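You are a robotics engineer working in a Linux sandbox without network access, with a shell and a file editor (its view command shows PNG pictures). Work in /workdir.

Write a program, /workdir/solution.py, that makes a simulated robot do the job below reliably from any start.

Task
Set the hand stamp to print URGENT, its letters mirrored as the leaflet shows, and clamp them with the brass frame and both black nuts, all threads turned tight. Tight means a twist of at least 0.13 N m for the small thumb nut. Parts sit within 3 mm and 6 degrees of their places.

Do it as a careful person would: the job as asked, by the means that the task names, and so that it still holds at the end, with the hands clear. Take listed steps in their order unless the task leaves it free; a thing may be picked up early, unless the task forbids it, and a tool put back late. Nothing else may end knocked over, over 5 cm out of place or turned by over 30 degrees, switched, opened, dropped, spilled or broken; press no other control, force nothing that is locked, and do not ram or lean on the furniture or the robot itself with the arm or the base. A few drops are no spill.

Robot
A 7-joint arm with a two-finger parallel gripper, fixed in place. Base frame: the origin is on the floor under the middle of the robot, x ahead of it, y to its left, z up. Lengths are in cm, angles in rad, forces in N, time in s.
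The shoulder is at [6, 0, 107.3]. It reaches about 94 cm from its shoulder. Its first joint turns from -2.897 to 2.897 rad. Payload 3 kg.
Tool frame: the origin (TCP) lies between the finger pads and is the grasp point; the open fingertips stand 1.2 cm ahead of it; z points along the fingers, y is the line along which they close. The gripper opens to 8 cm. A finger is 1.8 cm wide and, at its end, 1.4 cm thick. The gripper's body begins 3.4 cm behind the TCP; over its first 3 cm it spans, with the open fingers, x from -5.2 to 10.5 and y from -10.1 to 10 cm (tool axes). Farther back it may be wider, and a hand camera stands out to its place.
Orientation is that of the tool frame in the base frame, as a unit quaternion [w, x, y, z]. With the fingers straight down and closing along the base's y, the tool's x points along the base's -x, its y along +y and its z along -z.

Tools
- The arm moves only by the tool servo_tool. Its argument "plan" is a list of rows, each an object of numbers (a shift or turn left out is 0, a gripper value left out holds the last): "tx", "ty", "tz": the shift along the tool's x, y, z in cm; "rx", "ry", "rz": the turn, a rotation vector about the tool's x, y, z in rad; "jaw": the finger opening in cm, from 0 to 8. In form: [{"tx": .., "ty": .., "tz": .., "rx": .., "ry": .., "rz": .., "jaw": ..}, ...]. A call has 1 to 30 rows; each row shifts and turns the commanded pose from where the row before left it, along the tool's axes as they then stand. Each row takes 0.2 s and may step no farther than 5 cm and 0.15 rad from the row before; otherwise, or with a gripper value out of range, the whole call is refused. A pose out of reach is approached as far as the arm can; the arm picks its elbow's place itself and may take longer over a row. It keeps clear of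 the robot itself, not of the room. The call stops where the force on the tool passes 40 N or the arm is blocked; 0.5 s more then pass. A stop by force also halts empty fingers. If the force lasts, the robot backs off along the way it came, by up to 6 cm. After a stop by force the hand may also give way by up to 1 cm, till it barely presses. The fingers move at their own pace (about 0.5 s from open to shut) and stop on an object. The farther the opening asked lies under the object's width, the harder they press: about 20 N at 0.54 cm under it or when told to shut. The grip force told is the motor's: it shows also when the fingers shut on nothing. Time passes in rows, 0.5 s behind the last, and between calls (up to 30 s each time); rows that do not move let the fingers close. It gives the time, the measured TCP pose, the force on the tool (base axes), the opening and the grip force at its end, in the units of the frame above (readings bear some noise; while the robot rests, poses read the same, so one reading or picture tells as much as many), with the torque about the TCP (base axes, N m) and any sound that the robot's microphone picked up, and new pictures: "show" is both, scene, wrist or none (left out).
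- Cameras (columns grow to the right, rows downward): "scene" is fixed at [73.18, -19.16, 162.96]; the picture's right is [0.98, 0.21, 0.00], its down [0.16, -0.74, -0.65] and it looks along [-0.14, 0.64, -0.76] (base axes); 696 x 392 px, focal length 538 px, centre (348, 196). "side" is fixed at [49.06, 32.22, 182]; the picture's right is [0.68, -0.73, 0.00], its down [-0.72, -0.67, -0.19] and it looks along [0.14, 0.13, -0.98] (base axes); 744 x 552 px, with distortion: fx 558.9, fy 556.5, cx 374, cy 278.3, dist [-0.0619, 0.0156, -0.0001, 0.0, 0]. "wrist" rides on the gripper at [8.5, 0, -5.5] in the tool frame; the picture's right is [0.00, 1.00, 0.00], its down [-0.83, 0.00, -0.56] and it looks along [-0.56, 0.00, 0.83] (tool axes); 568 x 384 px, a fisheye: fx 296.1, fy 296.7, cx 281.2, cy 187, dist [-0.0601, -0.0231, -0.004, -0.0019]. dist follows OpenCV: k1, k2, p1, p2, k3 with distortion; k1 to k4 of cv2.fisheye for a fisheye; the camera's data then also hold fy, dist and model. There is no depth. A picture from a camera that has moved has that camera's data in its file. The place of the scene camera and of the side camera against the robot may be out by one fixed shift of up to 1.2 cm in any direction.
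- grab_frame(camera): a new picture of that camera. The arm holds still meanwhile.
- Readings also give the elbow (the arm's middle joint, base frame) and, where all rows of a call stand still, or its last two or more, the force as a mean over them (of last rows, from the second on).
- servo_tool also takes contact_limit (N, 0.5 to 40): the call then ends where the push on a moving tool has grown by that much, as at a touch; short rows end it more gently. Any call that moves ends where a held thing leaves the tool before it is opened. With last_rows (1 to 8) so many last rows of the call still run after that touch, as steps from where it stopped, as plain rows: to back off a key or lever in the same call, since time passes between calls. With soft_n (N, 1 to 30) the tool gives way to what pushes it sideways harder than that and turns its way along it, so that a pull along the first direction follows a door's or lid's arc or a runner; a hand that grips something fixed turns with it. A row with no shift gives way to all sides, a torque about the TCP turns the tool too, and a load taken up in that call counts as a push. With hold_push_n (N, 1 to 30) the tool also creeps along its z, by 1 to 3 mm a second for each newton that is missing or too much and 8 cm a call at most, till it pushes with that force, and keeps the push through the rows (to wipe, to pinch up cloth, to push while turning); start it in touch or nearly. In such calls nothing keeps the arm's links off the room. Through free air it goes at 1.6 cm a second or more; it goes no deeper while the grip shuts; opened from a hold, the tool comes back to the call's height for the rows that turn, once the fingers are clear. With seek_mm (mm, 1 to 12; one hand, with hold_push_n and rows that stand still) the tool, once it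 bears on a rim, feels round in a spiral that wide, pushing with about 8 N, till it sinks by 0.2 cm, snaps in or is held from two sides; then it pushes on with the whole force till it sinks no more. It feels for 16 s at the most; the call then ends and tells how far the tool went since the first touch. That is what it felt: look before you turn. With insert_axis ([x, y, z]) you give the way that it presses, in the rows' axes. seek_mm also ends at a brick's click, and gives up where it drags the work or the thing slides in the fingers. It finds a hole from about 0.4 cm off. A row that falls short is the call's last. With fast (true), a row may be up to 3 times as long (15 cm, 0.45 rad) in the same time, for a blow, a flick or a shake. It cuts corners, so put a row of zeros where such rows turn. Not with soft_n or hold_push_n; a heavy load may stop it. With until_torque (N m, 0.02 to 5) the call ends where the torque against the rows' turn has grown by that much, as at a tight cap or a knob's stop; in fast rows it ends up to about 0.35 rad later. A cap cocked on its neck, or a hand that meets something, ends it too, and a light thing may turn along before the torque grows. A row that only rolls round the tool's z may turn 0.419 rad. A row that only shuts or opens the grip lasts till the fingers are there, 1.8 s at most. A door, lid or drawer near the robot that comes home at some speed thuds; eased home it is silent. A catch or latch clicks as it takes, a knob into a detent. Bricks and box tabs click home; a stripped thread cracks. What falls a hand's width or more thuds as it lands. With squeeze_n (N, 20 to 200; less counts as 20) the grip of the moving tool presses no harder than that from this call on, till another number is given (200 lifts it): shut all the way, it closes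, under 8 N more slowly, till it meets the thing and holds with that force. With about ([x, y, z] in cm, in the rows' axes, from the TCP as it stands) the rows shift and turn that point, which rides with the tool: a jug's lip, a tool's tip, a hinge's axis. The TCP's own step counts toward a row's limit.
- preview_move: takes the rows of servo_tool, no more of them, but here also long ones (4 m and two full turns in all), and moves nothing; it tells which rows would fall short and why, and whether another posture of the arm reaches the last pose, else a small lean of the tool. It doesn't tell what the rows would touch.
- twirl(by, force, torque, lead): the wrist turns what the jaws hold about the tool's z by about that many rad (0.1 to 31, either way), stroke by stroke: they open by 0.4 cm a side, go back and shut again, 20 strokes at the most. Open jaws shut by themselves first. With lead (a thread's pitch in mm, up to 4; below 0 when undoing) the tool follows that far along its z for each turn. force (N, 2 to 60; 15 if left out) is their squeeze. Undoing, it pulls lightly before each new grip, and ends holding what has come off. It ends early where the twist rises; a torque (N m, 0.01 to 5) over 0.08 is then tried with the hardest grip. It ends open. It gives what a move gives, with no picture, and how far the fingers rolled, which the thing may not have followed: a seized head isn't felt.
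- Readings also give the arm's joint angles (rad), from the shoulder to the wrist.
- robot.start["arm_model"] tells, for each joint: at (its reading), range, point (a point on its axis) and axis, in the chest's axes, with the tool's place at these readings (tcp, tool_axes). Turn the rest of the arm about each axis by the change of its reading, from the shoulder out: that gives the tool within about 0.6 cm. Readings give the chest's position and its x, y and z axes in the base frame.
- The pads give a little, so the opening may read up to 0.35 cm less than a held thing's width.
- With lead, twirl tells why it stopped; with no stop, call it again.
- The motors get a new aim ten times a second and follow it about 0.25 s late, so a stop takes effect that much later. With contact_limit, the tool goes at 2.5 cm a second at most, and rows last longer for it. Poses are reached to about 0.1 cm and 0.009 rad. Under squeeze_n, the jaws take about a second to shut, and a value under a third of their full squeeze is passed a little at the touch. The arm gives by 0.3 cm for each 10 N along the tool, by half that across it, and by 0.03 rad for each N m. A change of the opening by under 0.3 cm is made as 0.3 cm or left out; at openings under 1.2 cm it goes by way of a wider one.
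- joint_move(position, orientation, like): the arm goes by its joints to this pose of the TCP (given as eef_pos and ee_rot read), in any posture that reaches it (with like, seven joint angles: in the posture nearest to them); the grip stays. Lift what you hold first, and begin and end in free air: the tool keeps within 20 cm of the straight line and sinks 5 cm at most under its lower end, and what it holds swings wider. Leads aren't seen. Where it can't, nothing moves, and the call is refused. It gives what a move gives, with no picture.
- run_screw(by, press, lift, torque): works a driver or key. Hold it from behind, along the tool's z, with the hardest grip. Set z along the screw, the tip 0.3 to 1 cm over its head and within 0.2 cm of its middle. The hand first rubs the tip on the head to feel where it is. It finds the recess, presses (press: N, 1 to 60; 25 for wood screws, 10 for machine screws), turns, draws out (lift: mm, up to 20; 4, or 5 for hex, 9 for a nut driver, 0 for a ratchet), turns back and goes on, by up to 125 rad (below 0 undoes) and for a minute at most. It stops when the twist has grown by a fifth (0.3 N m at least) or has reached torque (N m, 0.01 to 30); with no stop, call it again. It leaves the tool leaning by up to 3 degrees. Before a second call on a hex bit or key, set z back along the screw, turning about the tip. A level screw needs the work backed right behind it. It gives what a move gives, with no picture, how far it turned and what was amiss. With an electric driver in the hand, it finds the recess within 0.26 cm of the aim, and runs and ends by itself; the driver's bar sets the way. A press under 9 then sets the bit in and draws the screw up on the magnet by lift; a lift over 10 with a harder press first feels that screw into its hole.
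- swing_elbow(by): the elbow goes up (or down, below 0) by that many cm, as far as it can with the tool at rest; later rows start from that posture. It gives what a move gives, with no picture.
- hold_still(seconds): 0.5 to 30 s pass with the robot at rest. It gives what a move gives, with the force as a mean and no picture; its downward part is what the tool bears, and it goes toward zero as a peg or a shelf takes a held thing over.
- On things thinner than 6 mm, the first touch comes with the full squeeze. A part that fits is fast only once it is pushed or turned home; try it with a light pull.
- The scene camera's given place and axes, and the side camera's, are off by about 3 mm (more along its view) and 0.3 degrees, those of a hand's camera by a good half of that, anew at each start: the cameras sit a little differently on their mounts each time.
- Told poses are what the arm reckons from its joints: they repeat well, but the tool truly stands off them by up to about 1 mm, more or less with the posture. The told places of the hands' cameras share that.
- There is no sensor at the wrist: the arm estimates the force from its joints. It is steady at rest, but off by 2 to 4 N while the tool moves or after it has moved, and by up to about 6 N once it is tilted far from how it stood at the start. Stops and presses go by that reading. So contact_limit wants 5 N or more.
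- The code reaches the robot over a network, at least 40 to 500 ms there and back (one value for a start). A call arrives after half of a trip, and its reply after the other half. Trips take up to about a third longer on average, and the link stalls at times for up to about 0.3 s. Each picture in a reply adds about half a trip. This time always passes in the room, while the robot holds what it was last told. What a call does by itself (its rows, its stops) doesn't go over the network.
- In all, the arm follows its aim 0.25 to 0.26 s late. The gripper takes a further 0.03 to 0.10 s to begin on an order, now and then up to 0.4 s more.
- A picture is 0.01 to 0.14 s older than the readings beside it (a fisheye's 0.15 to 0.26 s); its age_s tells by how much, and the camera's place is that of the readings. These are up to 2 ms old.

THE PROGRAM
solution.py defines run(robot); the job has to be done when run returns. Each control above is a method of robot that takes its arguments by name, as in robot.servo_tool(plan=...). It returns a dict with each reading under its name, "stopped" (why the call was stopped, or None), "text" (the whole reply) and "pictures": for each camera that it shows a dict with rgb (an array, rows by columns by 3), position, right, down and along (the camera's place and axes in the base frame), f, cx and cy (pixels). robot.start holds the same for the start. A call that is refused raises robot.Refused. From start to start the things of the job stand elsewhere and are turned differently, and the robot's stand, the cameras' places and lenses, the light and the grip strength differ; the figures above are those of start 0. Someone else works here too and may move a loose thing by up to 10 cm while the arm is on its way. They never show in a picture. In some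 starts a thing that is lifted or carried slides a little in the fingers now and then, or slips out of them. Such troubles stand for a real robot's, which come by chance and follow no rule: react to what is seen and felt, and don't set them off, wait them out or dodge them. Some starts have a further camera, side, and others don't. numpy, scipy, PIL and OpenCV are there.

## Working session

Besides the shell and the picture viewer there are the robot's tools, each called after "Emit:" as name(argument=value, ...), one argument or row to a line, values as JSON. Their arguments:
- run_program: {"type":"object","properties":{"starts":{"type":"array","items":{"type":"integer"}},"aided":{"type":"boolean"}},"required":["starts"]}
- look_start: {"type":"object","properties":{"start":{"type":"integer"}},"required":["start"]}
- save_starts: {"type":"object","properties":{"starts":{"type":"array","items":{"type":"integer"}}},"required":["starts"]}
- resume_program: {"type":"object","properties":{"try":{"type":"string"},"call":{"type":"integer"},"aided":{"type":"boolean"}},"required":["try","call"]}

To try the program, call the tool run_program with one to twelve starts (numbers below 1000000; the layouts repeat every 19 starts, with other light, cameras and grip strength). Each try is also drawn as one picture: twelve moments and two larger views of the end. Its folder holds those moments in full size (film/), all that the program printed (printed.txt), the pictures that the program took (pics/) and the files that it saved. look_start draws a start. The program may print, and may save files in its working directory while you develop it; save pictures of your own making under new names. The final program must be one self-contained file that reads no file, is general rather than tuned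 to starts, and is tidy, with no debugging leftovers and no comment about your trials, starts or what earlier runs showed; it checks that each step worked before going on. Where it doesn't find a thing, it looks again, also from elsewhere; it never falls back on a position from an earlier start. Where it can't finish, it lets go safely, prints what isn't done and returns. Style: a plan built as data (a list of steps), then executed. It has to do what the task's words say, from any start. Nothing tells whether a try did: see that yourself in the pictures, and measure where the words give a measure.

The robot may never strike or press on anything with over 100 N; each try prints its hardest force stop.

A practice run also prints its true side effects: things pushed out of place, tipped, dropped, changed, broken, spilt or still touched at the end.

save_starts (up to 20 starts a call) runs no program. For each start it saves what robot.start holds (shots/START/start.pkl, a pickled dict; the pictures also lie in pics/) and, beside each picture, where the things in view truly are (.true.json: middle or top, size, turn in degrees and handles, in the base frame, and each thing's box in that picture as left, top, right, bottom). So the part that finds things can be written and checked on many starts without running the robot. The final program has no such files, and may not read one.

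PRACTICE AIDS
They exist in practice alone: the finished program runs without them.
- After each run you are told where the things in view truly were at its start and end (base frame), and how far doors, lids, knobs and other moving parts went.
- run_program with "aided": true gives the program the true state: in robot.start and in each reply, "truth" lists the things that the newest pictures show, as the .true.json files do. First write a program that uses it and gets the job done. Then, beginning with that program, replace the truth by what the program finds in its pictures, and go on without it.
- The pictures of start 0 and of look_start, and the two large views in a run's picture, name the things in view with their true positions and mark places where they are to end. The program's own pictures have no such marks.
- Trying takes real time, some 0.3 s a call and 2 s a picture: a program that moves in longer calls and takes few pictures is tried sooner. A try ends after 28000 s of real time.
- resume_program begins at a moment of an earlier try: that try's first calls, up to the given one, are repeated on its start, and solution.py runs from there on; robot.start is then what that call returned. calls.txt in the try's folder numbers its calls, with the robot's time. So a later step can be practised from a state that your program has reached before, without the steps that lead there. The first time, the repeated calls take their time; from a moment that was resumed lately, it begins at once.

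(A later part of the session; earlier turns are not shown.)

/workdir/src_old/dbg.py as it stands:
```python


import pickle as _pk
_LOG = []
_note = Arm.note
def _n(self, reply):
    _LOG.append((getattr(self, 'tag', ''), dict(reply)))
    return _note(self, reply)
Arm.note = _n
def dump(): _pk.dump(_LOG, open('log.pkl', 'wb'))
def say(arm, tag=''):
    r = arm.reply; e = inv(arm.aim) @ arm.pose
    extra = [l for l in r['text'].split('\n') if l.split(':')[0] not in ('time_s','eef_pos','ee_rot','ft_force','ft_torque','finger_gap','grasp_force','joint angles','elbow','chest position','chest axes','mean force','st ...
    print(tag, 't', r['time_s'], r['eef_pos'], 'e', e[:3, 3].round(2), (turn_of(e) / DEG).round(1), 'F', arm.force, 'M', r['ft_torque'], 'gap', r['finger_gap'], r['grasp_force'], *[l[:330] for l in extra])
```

View /workdir/runs/034_start59/film.png

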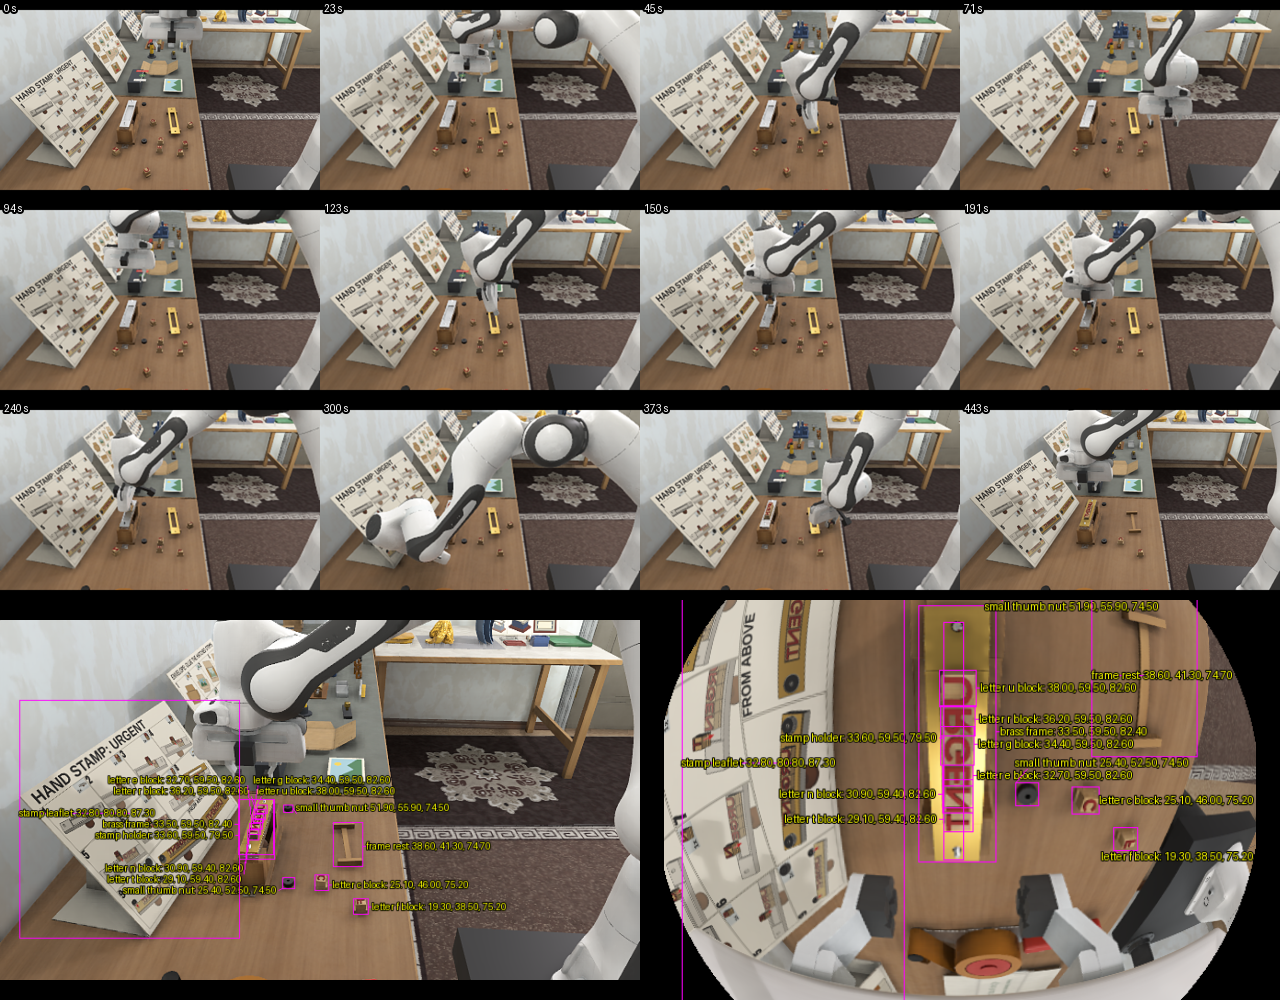

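```bash
cd /workdir; ls; wc -l src/*.py; cat b.sh; cat ed.py
```

```text
b.sh
base.py
bn.py
cam.py
cut10.py
cut11.py
dev.py
ed.py
edge.py
ev.py
ex1.py
ex2.py
ex3.py
ex4.py
ex5.py
ex6.py
ex7.py
fal.py
glyphs.pkl
hs.py
inhand.py
lay.py
lst.py
m1.py
m2.py
m3.py
m4.py
m5.py
m6.py
m7.py
m8.py
mkfresh.py
mkres.py
mont.py
nt.py
pic.py
pics
replay.py
res.py
runs
shots
show.py
solution.py
src
src_bak1
src_old
start0
t.py
tail.py
v
x1.py
x10.py
x11.py
x2.py
x3.py
x4.py
x5.py
x6.py
x7.py
x8.py
x9.py
xl.py
  122 src/10_geom.py
  199 src/20_view.py
   22 src/25_calib.py
  122 src/30_arm.py
  195 src/35_parts.py
  147 src/40_find.py
  179 src/50_bench.py
  290 src/60_hand.py
  248 src/70_job.py
   46 src/90_run.py
   68 src/dbg.py
 1638 total
cat src/[0-9]*.py src/dbg.py "$@" tail.py > solution.py; python3 -c "import solution"
def sub(f,a,b):
    import glob
    f=glob.glob(f'/workdir/src/{f}*')[0]; s=open(f).read(); assert s.count(a)==1,(f,s.count(a),a); open(f,'w').write(s.replace(a,b))
def cut(f,a,b,new):
    """replace from a up to (not including) b"""
    import glob
    f=glob.glob(f'/workdir/src/{f}*')[0]; s=open(f).read(); i=s.index(a); j=s.index(b,i) if b else len(s); open(f,'w').write(s[:i]+new+s[j:])
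```

```bash
cd /workdir; cat src/10_geom.py src/20_view.py src/25_calib.py
```

```text
import copy
import functools
import itertools
from dataclasses import dataclass

import cv2
import numpy as np
from scipy import ndimage
from scipy.spatial.transform import Rotation

DEG = np.pi / 180


class Trouble(Exception):
    """A step did not work out."""


# ---------------------------------------------------------------- poses

def pose(shift=(0, 0, 0), turn=(0, 0, 0)):
    """A 4 x 4 pose from a shift and a rotation vector."""
    T = np.eye(4)
    T[:3, :3] = cv2.Rodrigues(np.array(turn, float))[0]
    T[:3, 3] = shift
    return T


def at(x=0.0, y=0.0, z=0.0, yaw=0.0):
    return pose((x, y, z), (0, 0, yaw))


def raised(T, by):
    return at(z=by) @ T


def inv(T):
    return np.linalg.inv(T)


def put(T, points):
    return np.asarray(points, float) @ T[:3, :3].T + T[:3, 3]


def turn_of(T):
    return Rotation.from_matrix(T[:3, :3]).as_rotvec()


def yaw_of(T):
    return np.arctan2(T[1, 0], T[0, 0])


def tilt_of(T):
    return np.arccos(np.clip(T[2, 2], -1, 1))


def apart(A, B):
    return np.linalg.norm(A[:3, 3] - B[:3, 3])


def level(T, z):
    """The pose set upright at height z."""
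    return at(T[0, 3], T[1, 3], z, yaw_of(T))


def wrap(angle):
    return (angle + np.pi) % (2 * np.pi) - np.pi


class Box:
    """A box, given by its spans along the axes of a pose."""

    def __init__(self, xs, ys, zs, T=np.eye(4)):
        spans = np.array([xs, ys, zs], float)
        self.half = np.abs(spans[:, 1] - spans[:, 0]) / 2
        self.T = T @ pose(spans.mean(1))

    def moved(self, T):
        return Box(*np.outer(self.half, (-1, 1)), T @ self.T)

    def grown(self, by):
        return Box(*np.outer(self.half + by, (-1, 1)), self.T)

    def local(self, points):
        return (points - self.T[:3, 3]) @ self.T[:3, :3]

    def distance(self, points):
        out = np.abs(self.local(points)) - self.half
        return np.linalg.norm(np.maximum(out, 0), axis=-1) + np.minimum(out.max(-1), 0)

    def skin(self, step):
        """Points all over the box."""
        axes = [np.linspace(-h, h, int(np.ceil(2 * h / step)) + 1) for h in self.half]
        grid = np.stack(np.meshgrid(*axes), -1).reshape(-1, 3)
        return put(self.T, grid[(np.abs(grid) > self.half - 1e-6).any(1)])

    def hides(self, eye, points):
        """Which points the box hides from the eye."""
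        a = self.local(eye)
        d = self.local(points) - a + 1e-9
        t0, t1 = (-self.half - a) / d, (self.half - a) / d
        enter, leave = np.minimum(t0, t1).max(-1), np.maximum(t0, t1).min(-1)
        return (enter < leave) & (leave > 0) & (enter < 0.995)


# ---------------------------------------------------------------- the hand

TIP = 1.2
DOWN = pose(turn=(0, np.pi, 0))
MOUNT = pose((8.5, 0, -5.5), (0, -0.5976, 0)) @ at(yaw=np.pi / 2)
HAND = [Box((-2.6, 2.6), (-10.1, 10.1), (-11, -3.4)), Box((-5.3, -2.6), (-1.7, 1.7), (-9, -3.9))]
STALK = [Box((2.6, 10.6), (-1.8, 1.8), (-11, -3.9)), Box((-6, 6), (-9, 9), (-24, -11))]


def fingers(gap):
    """The two fingers as boxes in the tool frame."""
    boxes = []
    for side in (-1, 1):
        y = side * (gap / 2 + np.array([0, 1.4, 0.7, 2.1, 2.7]))
        boxes += [Box((-0.9, 0.9), y[[0, 1]], (-0.75, TIP)),
                  Box((-1.0, 1.0), y[[2, 3]], (-1.6, -0.75)),
                  Box((-1.05, 1.05), y[[2, 4]], (-3.4, -1.6))]
    return boxes


# ---------------------------------------------------------------- pictures

TONES = {
    'grey': lambda r, g, b: (r + g + b) / 3,
    'blue': lambda r, g, b: b,
    'red': lambda r, g, b: 200 * (r - g) / (r + g + 10),
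    'brass': lambda r, g, b: 400 * (g - 0.6 * r - 0.4 * b) / (r + g + 10),
    'pale': lambda r, g, b: 200 * (3 * g - 2.2 * r - 0.8 * b) / (r + g + 10),
    'wood': lambda r, g, b: 200 * (r - b) / (r + b + 40),
    'warm': lambda r, g, b: 2 * r - b,
}


class View:
    """A picture of the hand's fisheye camera, with what hides the scene from it."""

    def __init__(self, picture, eye, blockers=()):
        self.rgb = picture['rgb'].astype(np.float32)
        self.focal = np.array([picture['f'], picture['fy']])
        self.centre = np.array([picture['cx'], picture['cy']])
        self.lens = np.r_[picture['dist'][::-1], 1]
        self.eye = eye
        self.place = eye[:3, 3]
        self.blockers = list(blockers)
        self.tones = {}

    def behind(self, boxes):
        """The same picture with more things in the way."""
        view = copy.copy(self)
        view.blockers = self.blockers + list(boxes)
        return view

    def tone(self, name):
        if name not in self.tones:
            self.tones[name] = TONES[name](*np.moveaxis(self.rgb, 2, 0))
        return self.tones[name]

    def over_table(self, name):
        """A tone, counted from the level that it has on the table's wood."""
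        wood = self.tone('wood')[::4, ::4]
        low, high = np.percentile(wood, (65, 85))
        return self.tone(name) - np.median(self.tone(name)[::4, ::4][(wood >= low) & (wood <= high)])

    def project(self, points):
        q = (points - self.place) @ self.eye[:3, :3]
        r = np.hypot(q[..., 0], q[..., 1]) + 1e-9
        angle = np.minimum(np.arctan2(r, q[..., 2]), 1.3)
        return self.centre + self.focal * q[..., :2] * (angle * np.polyval(self.lens, angle ** 2) / r)[..., None]

    def on_plane(self, pixels, z):
        """Where the pixels' rays meet the level plane at height z."""
        q = (np.asarray(pixels, float) - self.centre) / self.focal
        r = np.linalg.norm(q, axis=-1, keepdims=True) + 1e-9
        angle = r
        for _ in range(8):
            angle = r / np.polyval(self.lens, np.minimum(angle, 1.3) ** 2)
        rays = np.concatenate([q / r * np.sin(angle), np.cos(angle)], -1) @ self.eye[:3, :3].T
        return self.place + rays * (z - self.place[2]) / np.minimum(rays[..., 2:], -0.05)

    def sees(self, points, margin=4):
        uv = self.project(points)
        seen = (uv > margin).all(-1) & (uv < np.array(self.rgb.shape[1::-1]) - margin).all(-1)
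        seen &= np.linalg.norm(uv - self.centre, axis=-1) < 280 - margin
        for box in self.blockers:
            seen &= ~box.hides(self.place, points)
        return seen

    def sample(self, tone, uv):
        return ndimage.map_coordinates(self.tone(tone), [uv[..., 1], uv[..., 0]], order=1, mode='nearest')


def grid(T, half_x, half_y, step):
    """Points on the xy plane of a pose; rows run along its y."""
    x, y = (np.arange(-round(h / step), round(h / step) + 1) * step for h in (half_x, half_y))
    x, y = np.meshgrid(x, y)
    return put(T, np.stack([x, y, 0 * x], -1))


class Outline:
    """Edges of a flat face that stands out in one tone, anticlockwise round it.

    With a wall, the face is the top of a prism that shows in the same tone all over."""

    def __init__(self, loops, z, tone, sign=1, wall=0.0, step=0.25, trim=0.15):
        self.loops = [np.array(loop, float) for loop in loops]
        self.z, self.tone, self.sign, self.wall = z, tone, sign, wall
        points, along = [], []
        for loop in self.loops:
            for a, b in zip(loop, np.roll(loop, -1, 0)):
                length = np.linalg.norm(b - a)
                count = int(max(length - 2 * trim, 0) / step) + 1
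                for s in length / 2 + (np.arange(count) - (count - 1) / 2) * step:
                    points.append([*(a + (b - a) * s / length), z])
                    along.append([*(b - a) / length, 0])
        self.points, self.along = np.array(points), np.array(along)
        self.out = np.cross(self.along, [0, 0, 1])
        self.mask = np.zeros((400, 400), np.uint8)
        cv2.fillPoly(self.mask, [np.int32(np.round(loop * 100 + 200)) for loop in self.loops], 1)

    def covers(self, points, eye):
        """Whether the prism is seen from the eye (own frame) in line with these points."""
        covered = np.zeros(points.shape[:-1], bool)
        for z in np.linspace(self.z - self.wall, self.z, 4):
            q = eye[:2] + (points - eye)[..., :2] * (z - eye[2]) / (points[..., 2:] - eye[2])
            q = np.clip(np.round(q * 100 + 200), 0, 399).astype(int)
            covered |= self.mask[q[..., 1], q[..., 0]] > 0
        return covered

    def visible(self, eye):
        """The points of the silhouette, seen from the eye (own frame), and which of them count."""
        points = self.points.copy()
        if not self.wall:
            return points, np.full(len(points), eye[2] > self.z)
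        points[((eye - points) * self.out).sum(1) > 0, 2] -= self.wall
        clear = ~self.covers(points + 0.03 * self.out, eye) & ~self.covers(points + 0.1 * self.out, eye)
        return points, clear & (eye[2] > self.z)


def rectangle(x, y):
    return [(-x, -y), (x, -y), (x, y), (-x, y)]


def circle(radius, x=0.0, count=16):
    """The polygon whose sides touch the circle."""
    a = np.arange(count) * 2 * np.pi / count
    return np.c_[np.cos(a), np.sin(a)] * radius / np.cos(np.pi / count) + (x, 0)


def find_edges(view, tone, sign, points, along, out, reach):
    """For each model point, the steepest fall of the tone across its edge, within reach pixels."""
    uv = view.project(points)
    tangent = view.project(points + 0.01 * along) - uv
    normal = tangent[:, ::-1] * [1, -1] / (np.linalg.norm(tangent, axis=1, keepdims=True) + 1e-12)
    normal *= np.sign(((view.project(points + 0.01 * out) - uv) * normal).sum(1, keepdims=True))
    s = np.arange(-reach - 2, reach + 2.01, 0.25)
    slope = 4 * ndimage.gaussian_filter1d(view.sample(tone, uv[:, None] + s[:, None] * normal[:, None]), 3, order=1)
    slope = -sign * slope if sign else np.abs(slope)
    k = np.argmax((slope * (1 - 0.4 * (s / reach) ** 2))[:, 8:-8], 1) + 8
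    i = np.arange(len(k))
    for _ in range(2):
        k = np.clip(k + np.argmax([slope[i, k - 1], slope[i, k] + 1e-6, slope[i, k + 1]], 0) - 1, 7, len(s) - 8)
    a, b, c = slope[i, k - 1], slope[i, k], slope[i, k + 1]
    offset = s[k] + 0.25 * np.clip((a - c) / (2 * (a - 2 * b + c) - 1e-9), -1, 1)
    return uv + offset[:, None] * normal, normal, np.where((b >= a) & (b >= c), b, 0)


def solve(residuals, spread, start=None, rounds=4):
    """Robust least squares on pixel residuals, with each unknown held near 0 by its spread."""
    spread = np.asarray(spread, float)
    free = np.flatnonzero(spread)
    x = np.zeros(len(spread)) if start is None else start.copy()
    r = residuals(x)
    J = np.array([(residuals(x + 1e-4 * np.eye(len(x))[k]) - r) / 1e-4 for k in free]).T
    for _ in range(rounds):
        weight = 1 / (1 + (r / max(0.3, 1.5 * np.median(np.abs(r)))) ** 2)
        prior = 1 / spread[free] ** 2
        step = np.linalg.solve((J.T * weight) @ J + np.diag(prior), -(J.T * weight) @ r - prior * x[free])
        x[free] += step
        r = r + J @ step
    return x, r


FLAT = (1, 1, 0, 0, 0, 0.3)
RAISED = (1, 1, 0.5, 0, 0, 0.3)
FREE = (1, 1, 0.5, 0.2, 0.2, 0.3)


def fit(outlines, guess, views, spread=FLAT, reaches=(5, 3, 2, 2), floor=4):
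    """Moves a model from its guessed pose onto the edges in the views.

    The spread tells how far each of its own six axes may give. Returns the pose and the share of
    the visible edge points that agree with it."""
    x, share = np.zeros(7), 0.0
    T = guess
    for reach in reaches:
        found, expected = [], 0
        for view, line in itertools.product(views, outlines):
            points, ok = line.visible(put(inv(T), view.place))
            ok = ok & view.sees(put(T, points))
            if not ok.any():
                continue
            expected += ok.sum()
            uv, normal, strength = find_edges(view, line.tone, line.sign, put(T, points[ok]),
                                              line.along[ok] @ T[:3, :3].T, line.out[ok] @ T[:3, :3].T, reach)
            good = strength > floor
            found.append((view, points[ok][good], uv[good], normal[good]))
        if sum(len(f[1]) for f in found) < 10:
            return T, 0.0

        def residuals(x):
            moved = guess @ pose(x[:3], x[3:6])
            return np.concatenate([((v.project(put(moved, p)) - uv) * n).sum(1) for v, p, uv, n in found]) + x[6]

        x, r = solve(residuals, (*spread, 0.3), x)
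        T = guess @ pose(x[:3], x[3:6])
        share = (np.abs(r) < 0.8).sum() / expected
    return T, share


def find_mount(picture):
    """The hand camera's pose in the tool frame, from the borders of the wide open finger pads."""
    points, along, out = [], [], []
    for side, s in itertools.product((-1, 1), np.linspace(-0.6, 0.6, 12)):
        points += [(0.95, side * (4.885 - 0.017 * s), 0.3 + s), (s, side * 4.74, -0.645)]
        along += [(0, 0, 1), (1, 0, 0)]
        out += [(0, side, 0)] * 2
    points, along, out = (np.array(a, float) for a in (points, along, out))

    def view(x):
        return View(picture, pose(x[:3]) @ MOUNT @ pose(turn=x[3:]))

    x = np.zeros(6)
    for reach in (14, 8, 3, 2):
        uv, normal, strength = find_edges(view(x), 'grey', -1, points, along, out, reach)
        good = strength > 4
        if good.sum() < 30:
            return None
        x, r = solve(lambda x: ((view(x).project(points) - uv) * normal).sum(1)[good], [1] * 3 + [0.003] * 3, x)
    return view(x).eye if np.percentile(np.abs(r), 80) < 0.7 else None
```

```bash
cd /workdir; cat src/30_arm.py src/35_parts.py
```

```text
# ---------------------------------------------------------------- the arm

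SHOULDER = np.array([6.0, 0.0, 107.3])


def bearing(point):
    return np.arctan2(point[1] - SHOULDER[1], point[0] - SHOULDER[0])


def stretch(T):
    """How far from the shoulder the wrist has to be for a tool pose."""
    flange = put(T, (0, 0, -20.7)) - SHOULDER
    along = flange @ T[:3, 2]
    return np.hypot(along, np.sqrt(flange @ flange - along ** 2) - 8.8)


def split(T):
    """A tool pose as place, twist and lean; the twist is counted as the last joint can take it."""
    R = (T @ DOWN)[:3, :3]
    axis = np.cross([0, 0, 1], R[2])
    lean = -axis / (np.linalg.norm(axis) + 1e-12) * np.arccos(np.clip(R[2, 2], -1, 1))
    twist = yaw_of(T @ DOWN @ pose(turn=-lean))
    middle = bearing(T[:3, 3]) + 45 * DEG
    return np.r_[T[:3, 3], middle + wrap(twist - middle), lean[:2]]


def join(v):
    return at(*v[:4]) @ pose(turn=(v[4], v[5], 0)) @ DOWN


def twist_of(T):
    return split(T)[3]


def within_reach(T):
    return stretch(T) < 70.6 and abs(twist_of(T) - bearing(T[:3, 3]) - 45 * DEG) < 157 * DEG


def between(A, B, step=4.0, turn=0.13):
    """Tool poses from A (left out) to B, a row apart."""
    a, b = split(A), split(B)
    n = max(np.linalg.norm((b - a)[:3]) / step, np.linalg.norm((b - a)[3:]) * 1.1 / turn)
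    return [join(a + (b - a) * s) for s in np.linspace(0, 1, int(n) + 2)[1:]]


def rows_through(start, steps):
    """The rows for a list of tool poses and finger openings, and the pose at their end."""
    rows = []
    for step in steps:
        if np.isscalar(step):
            rows.append({'jaw': float(step)})
        else:
            D = inv(start) @ step
            values = np.r_[D[:3, 3], turn_of(D)].round(6).tolist()
            rows.append(dict(zip(('tx', 'ty', 'tz', 'rx', 'ry', 'rz'), values)))
            start = step
    return rows, start


class Arm:
    """Moves the tool to poses in the base frame and keeps the newest readings."""

    def __init__(self, robot):
        self.robot = robot
        self.note(robot.start)
        self.aim = self.pose

    def note(self, reply):
        self.reply = reply
        self.pose = pose(reply['eef_pos'], Rotation.from_quat(np.roll(reply['ee_rot'], -1)).as_rotvec())
        self.gap = reply['finger_gap']
        return reply

    def follow(self, steps, jaw=None, **options):
        """Runs through tool poses and finger openings; tells whether it got to the end."""
        for first in range(0, len(steps), 30):
            rows, end = rows_through(self.aim, steps[first:first + 30])
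            if jaw is not None:
                rows[0]['jaw'], jaw = float(jaw), None
            reply = self.note(self.robot.servo_tool(plan=rows, **options))
            if reply['stopped'] or 'out of reach' in reply['text']:
                self.aim = self.pose
                return False
            self.aim = end
        return True

    def move(self, *poses, step=4.0, **options):
        """Goes through the poses in straight lines, pausing at each."""
        path = []
        for A, B in zip((self.aim, *poses), poses):
            path += between(A, B, step) + [B]
        return self.follow(path, **options)

    def settle(self, T, **options):
        """Goes to a pose and corrects the aim until the tool reads it closely."""
        arrived = self.move(T, **options)
        for _ in range(3):
            miss = inv(self.pose) @ T
            off = np.linalg.norm(miss[:3, 3])
            if not arrived or off > 0.35 or (off < 0.04 and np.linalg.norm(turn_of(miss)) < 0.005):
                break
            arrived = self.move(self.aim @ miss, **options)
        return arrived

    def take_up_drift(self):
        """Relative rows add up small errors: draws the reckoned aim toward the measured pose."""
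        self.aim = join((split(self.aim) + split(self.pose)) / 2)

    def jaws(self, opening):
        self.follow([opening, self.aim, self.aim])

    def picture(self):
        self.follow([self.aim], show='wrist')
        return self.reply['pictures']['wrist']

    def reaches(self, *poses):
        path = []
        for A, B in zip((self.aim, *poses), poses):
            path += between(A, B, 25, 0.9)
        return 'fall short' not in self.robot.preview_move(plan=rows_through(self.aim, path)[0])['text']


# ---------------------------------------------------------------- the things of the job

# The blocks' widths and the corners of their raised, mirrored letters (x, y in 0.1 mm).
LETTERS = {
    'U': (1.8, [[-77, 75, -77, -17, -70, -39, -51, -60, -17, -73, 17, -73, 51, -60, 70, -39, 77, -17, 77, 75,
                 49, 75, 49, -19, 38, -34, 16, -45, -16, -45, -38, -34, -49, -19, -49, 75]]),
    'R': (1.7, [[72, 74, -11, 74, -40, 68, -64, 50, -72, 26, -61, 2, -33, -16, -19, -14, -71, -74, -37, -74,
                 13, -19, 44, -19, 44, -74, 72, -74], [44, 46, 44, 9, -18, 9, -47, 27, -19, 46]]),
    'G': (1.9, [[-82, 8, -81, -30, -64, -54, -30, -72, 12, -74, 51, -62, 76, -36, 82, 5, 74, 40, 46, 65, 6, 75,
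                 -35, 70, -70, 49, -53, 29, -19, 46, 17, 46, 45, 33, 54, 12, 51, -27, 26, -44, -11, -47,
                 -38, -37, -48, -22, -3, -20, -3, 8]]),
    'E': (1.5, [[-61, 75, -61, 47, 32, 47, 32, 17, -46, 17, -46, -11, 32, -11, 32, -47, -61, -47, -61, -75,
                 61, -75, 61, 75]]),
    'N': (2.0, [[-86, 74, -86, -74, -62, -74, 59, 36, 59, -74, 86, -74, 86, 74, 62, 74, -59, -36, -59, 74]]),
    'T': (1.6, [[-67, 75, -67, 47, -14, 47, -14, -75, 14, -75, 14, 47, 67, 47, 67, 75]]),
    'F': (1.4, [[-55, 75, -55, 47, 28, 47, 28, 15, -41, 15, -41, -13, 28, -13, 28, -75, 55, -75, 55, 75]]),
    'C': (1.8, [[-55, -58, -20, -73, 15, -73, 48, -58, 68, -32, 71, 4, 66, 36, 42, 62, 7, 75, -30, 72, -67, 48,
                 -49, 32, -14, 49, 21, 44, 41, 27, 44, -1, 40, -28, 18, -44, -11, -48, -34, -41]]),
}
WORD = 'URGENT'

# The holder's frame lies in the middle of its top face, x to the right and y away from the robot.
TABLE = 74.0
HOLDER_HEIGHT = 8.2
CHANNEL_END, CHANNEL_DEPTH = 5.3, 0.8
STUD_X, STUD_HEIGHT = 7.95, 1.2
FRAME_THICKNESS, NUT_HEIGHT = 0.4, 1.0
NUT_LEVELS = (FRAME_THICKNESS, STUD_HEIGHT - 0.35, 1.6)     # on the frame, a stud's tip or the letters
HOLDER_FACE = Outline([rectangle(9.3, 1.8)], 0, 'blue')
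STAND = [Box((-9.3, 9.3), (-1.8, 1.8), (-0.6, 0)),
         Box((-10.4, 10.4), (-2.9, 2.9), (-HOLDER_HEIGHT, -0.6)),
         Box((-12.3, 12.3), (-1.5, 1.5), (-HOLDER_HEIGHT, -6.5))]
STAND += [Box((x - 0.2, x + 0.2), (-0.2, 0.2), (0, STUD_HEIGHT)) for x in (-STUD_X, STUD_X)]
LEAFLET_WIDTH, LEAFLET_HEIGHT, LEAFLET_LEAN = 42.0, 29.7, 26 * DEG

PAD = grid(pose((0, 0, 0.3), (np.pi / 2, 0, 0)), 0.9, 0.9, 0.05).reshape(-1, 3)


def pinch(point, bite, yaw, lean=0.0):
    """The tool pose whose pads reach down by bite below a point and are centred there (angles in degrees)."""
    T = at(yaw=yaw * DEG) @ pose(turn=(0, lean * DEG, 0)) @ DOWN
    pad = put(T, PAD)
    low = pad[:, 2].min()
    middle = pad[pad[:, 2] < low + bite].mean(0)
    return pose(point - np.r_[middle[:2], low + bite]) @ T


PLAY = 1.2      # how much wider than a part the fingers open round it
TIPPING = 70 * DEG


@dataclass(eq=False)
class Grip:
    """A tool pose in a part's frame, with the part's width between the pads."""
    tool: np.ndarray
    width: float
    cost: float = 0.0
    across: bool = True     # the fingers close across the holder
    skew: tuple = (0, 0, 0)  # the turn that they give the part as they close

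    def turned(self, P):
        """The pose that a part at P has once it is gripped."""
        return P @ pose(self.tool[:3, 3], self.skew) @ pose(-self.tool[:3, 3])

    @property
    def opening(self):
        return self.width + PLAY + min(1.0, 3 * np.linalg.norm(self.skew))


@dataclass(eq=False)
class Kind:
    """The make of a part; its frame lies in the middle of its underside."""
    name: str
    shape: list
    outlines: list
    turns: tuple            # the turns that leave it looking the same
    grips: list             # with which it can be fitted
    rough_grips: list       # with which it can only be moved on the table
    least_share: float = 0.4    # of its edges that must agree with a picture
    spread: tuple = FLAT
    upright: 'Kind' = None  # what it is once it is stood up again, if it has fallen over

    def skin(self):
        return np.vstack([box.skin(0.4) for box in self.shape])

    def boxes(self, T):
        return [box.moved(T) for box in self.shape]


@dataclass(eq=False)
class Part:
    kind: Kind
    pose: np.ndarray
    fitted: bool = False
    seen_from: float = 0.0
    turns: float = 0.0      # that a nut has been given on its stud
    twists: tuple = ()      # that it has borne without turning
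    upside_down: bool = False   # a nut looks the same either way up, but has its thread at one end only

    @property
    def tipping_grips(self):
        """The grips for turning the part toward upright; none if it is upright."""
        return self.kind.grips if self.kind.upright else NUT_TIPPING if self.upside_down else []


def rough_grips(top, bite, widths):
    """Grips from all sides on a small part; the skew ones turn it into line as they close."""
    grips = []
    for yaw, lean, skew, roll in itertools.product((0, 90, 180, 270), (0, 20, 40, -15), (0, -15, 15, -30, 30, 44), (0, -9, 9)):
        turn = turn_of(at(yaw=(yaw + skew) * DEG) @ pose(turn=(roll * DEG, 0, 0)) @ at(yaw=-yaw * DEG))
        cost = max(lean / 40, -lean / 10) + abs(skew) / 15 + abs(roll) / 5
        grips.append(Grip(pinch((0, 0, top), bite, yaw, lean), widths[yaw % 180 == 0], cost, skew=turn))
    return grips


def tipping_grips(point, bite, width):
    """Grips from which the hand can tip a part by TIPPING so that its +x side comes up."""
    return [Grip(pinch(point, bite, yaw, lean), width) for yaw, lean in ((0, 45), (180, -25))]


def letter_block(letter):
    width, loops = LETTERS[letter]
    xs = (-width / 2, width / 2)
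    shape = [Box(xs, (-1.2, 1.2), (0, 0.8)), Box(xs, (-0.9, 0.9), (0.8, 2.2)),
             Box((0.15 - width / 2, width / 2 - 0.15), (-0.75, 0.75), (2.2, 2.4))]
    glyph = Outline([np.reshape(loop, (-1, 2)) / 100 for loop in loops], 2.4, 'red', wall=0.2, step=0.1, trim=0.06)
    grips = [Grip(pinch((min(0, width - 1.85) / 2, 0, 2.2), 0.9, yaw), 1.8) for yaw in (0, 180)]
    grips += [Grip(pinch((0, 0, 2.2), 0.66, yaw, lean), width, 1 + lean / 30, False)
              for yaw, lean in ((90, 0), (-90, 0), (-90, 20), (-90, 35))]
    turns = (0, np.pi) if letter == 'N' else (0,)
    return Kind(letter, shape, [glyph], turns, grips, rough_grips(2.2, 0.9, (width, 1.8)), 0.6)


def brass_frame():
    zs = (0, FRAME_THICKNESS)
    shape = [Box(side * np.array([5.3, 9.3]), (-1.8, 1.8), zs) for side in (-1, 1)]
    shape += [Box((-5.3, 5.3), side * np.array([0.93, 1.8]), zs) for side in (-1, 1)]
    loops = [rectangle(9.3, 1.8), rectangle(5.31, 0.93)[::-1]]
    loops += [circle(0.25, x, 8)[::-1] for x in (-STUD_X, STUD_X)]
    grips = [Grip(pinch((x, 0, FRAME_THICKNESS), 0.8, yaw), 3.6, abs(x) / 4) for x in (0, -2.5, 2.5) for yaw in (0, 180)]
    grips += [Grip(pinch((x, 0, FRAME_THICKNESS), bite, yaw, lean), 4.0, cost, False)
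              for lean, bite, cost in ((34, 0.65, 2), (26, 0.56, 3)) for x in (-7.3, 7.3) for yaw in (-90, 90)]
    return Kind('frame', shape, [Outline(loops, FRAME_THICKNESS, 'brass')], (0, np.pi), grips, grips, 0.4, (1, 1, 0.3, 0.005, 0.01, 0.1))


def thumb_nut():
    shape = [Box((-1.07, 1.07), (-1.07, 1.07), (0, NUT_HEIGHT))]
    outlines = [Outline([circle(1.07, count=24)], NUT_HEIGHT, 'warm', -1, wall=NUT_HEIGHT),
                Outline([circle(0.27, count=12)], NUT_HEIGHT, 'blue', -1)]
    grips = [Grip(pinch((0, 0, NUT_HEIGHT), 0.72, yaw, lean), 2.14, lean / 30)
             for yaw, lean in ((0, 0), (90, 0), (180, 0), (255, 25), (255, 45))]
    return Kind('nut', shape, outlines, tuple(np.arange(24) * 15 * DEG), grips, grips, 0.45, (1, 1, 0, 0, 0, 0))


FRAME, NUT = brass_frame(), thumb_nut()
NUT_TIPPING = tipping_grips((0.25, 0, NUT_HEIGHT), 0.7, 2.14)
FRAME_REST = Kind('rest', [Box((-7.2, 7.2), (-2.7, 2.7), (-1.4, 0))], [], (0,), [], [])
KINDS = {letter: letter_block(letter) for letter in LETTERS}


def fallen(kind, way, shape, tilt, yaw, grip_x, grip_width):
    """A part that has tipped over toward +x by tilt degrees; its grips are those for standing it up."""
    T = pose(turn=(0, tilt * DEG, 0)) @ at(yaw=yaw * DEG)
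    points = put(T, np.vstack([box.skin(3) for box in shape]))
    low, high = points.min(0), points.max(0)
    length, width, height = high - low
    T = pose(-np.r_[(low + high)[:2] / 2, low[2]]) @ T
    bite = max(1.0, height - 0.7)
    grips = tipping_grips((grip_x, 0, height), bite, grip_width)
    turns = (0, np.pi) if way == 'face' else (0,)
    return Kind(f'{kind.name} on its {way}', [box.moved(T) for box in shape], [], turns, grips,
                rough_grips(height, bite, (length, width)), upright=kind)


@functools.cache
def fallen_kinds(kind):
    """The ways in which a part can lie after a fall."""
    if kind is FRAME:
        return []
    if kind is NUT:
        disc = [Box((-1.0, 1.0), (-0.45, 0.45), (0, NUT_HEIGHT), at(yaw=k * np.pi / 4)) for k in range(4)]
        return [fallen(kind, 'rim', disc, 90, 0, 0.3, 2.14)]
    width = LETTERS[kind.name][0]
    return [fallen(kind, 'side', kind.shape, 90, 0, 0.7, 1.8),
            fallen(kind, 'back', kind.shape, 102, 90, 0.45, width),
            fallen(kind, 'face', kind.shape, 180, 90, 0.45, width)]


def home_of(letter):
    """A letter's pose in the holder's frame, with the row closed up to the right."""
    before = sum(LETTERS[other][0] for other in WORD[:WORD.index(letter)])
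    return at(CHANNEL_END - before - LETTERS[letter][0] / 2, 0, -CHANNEL_DEPTH)
```

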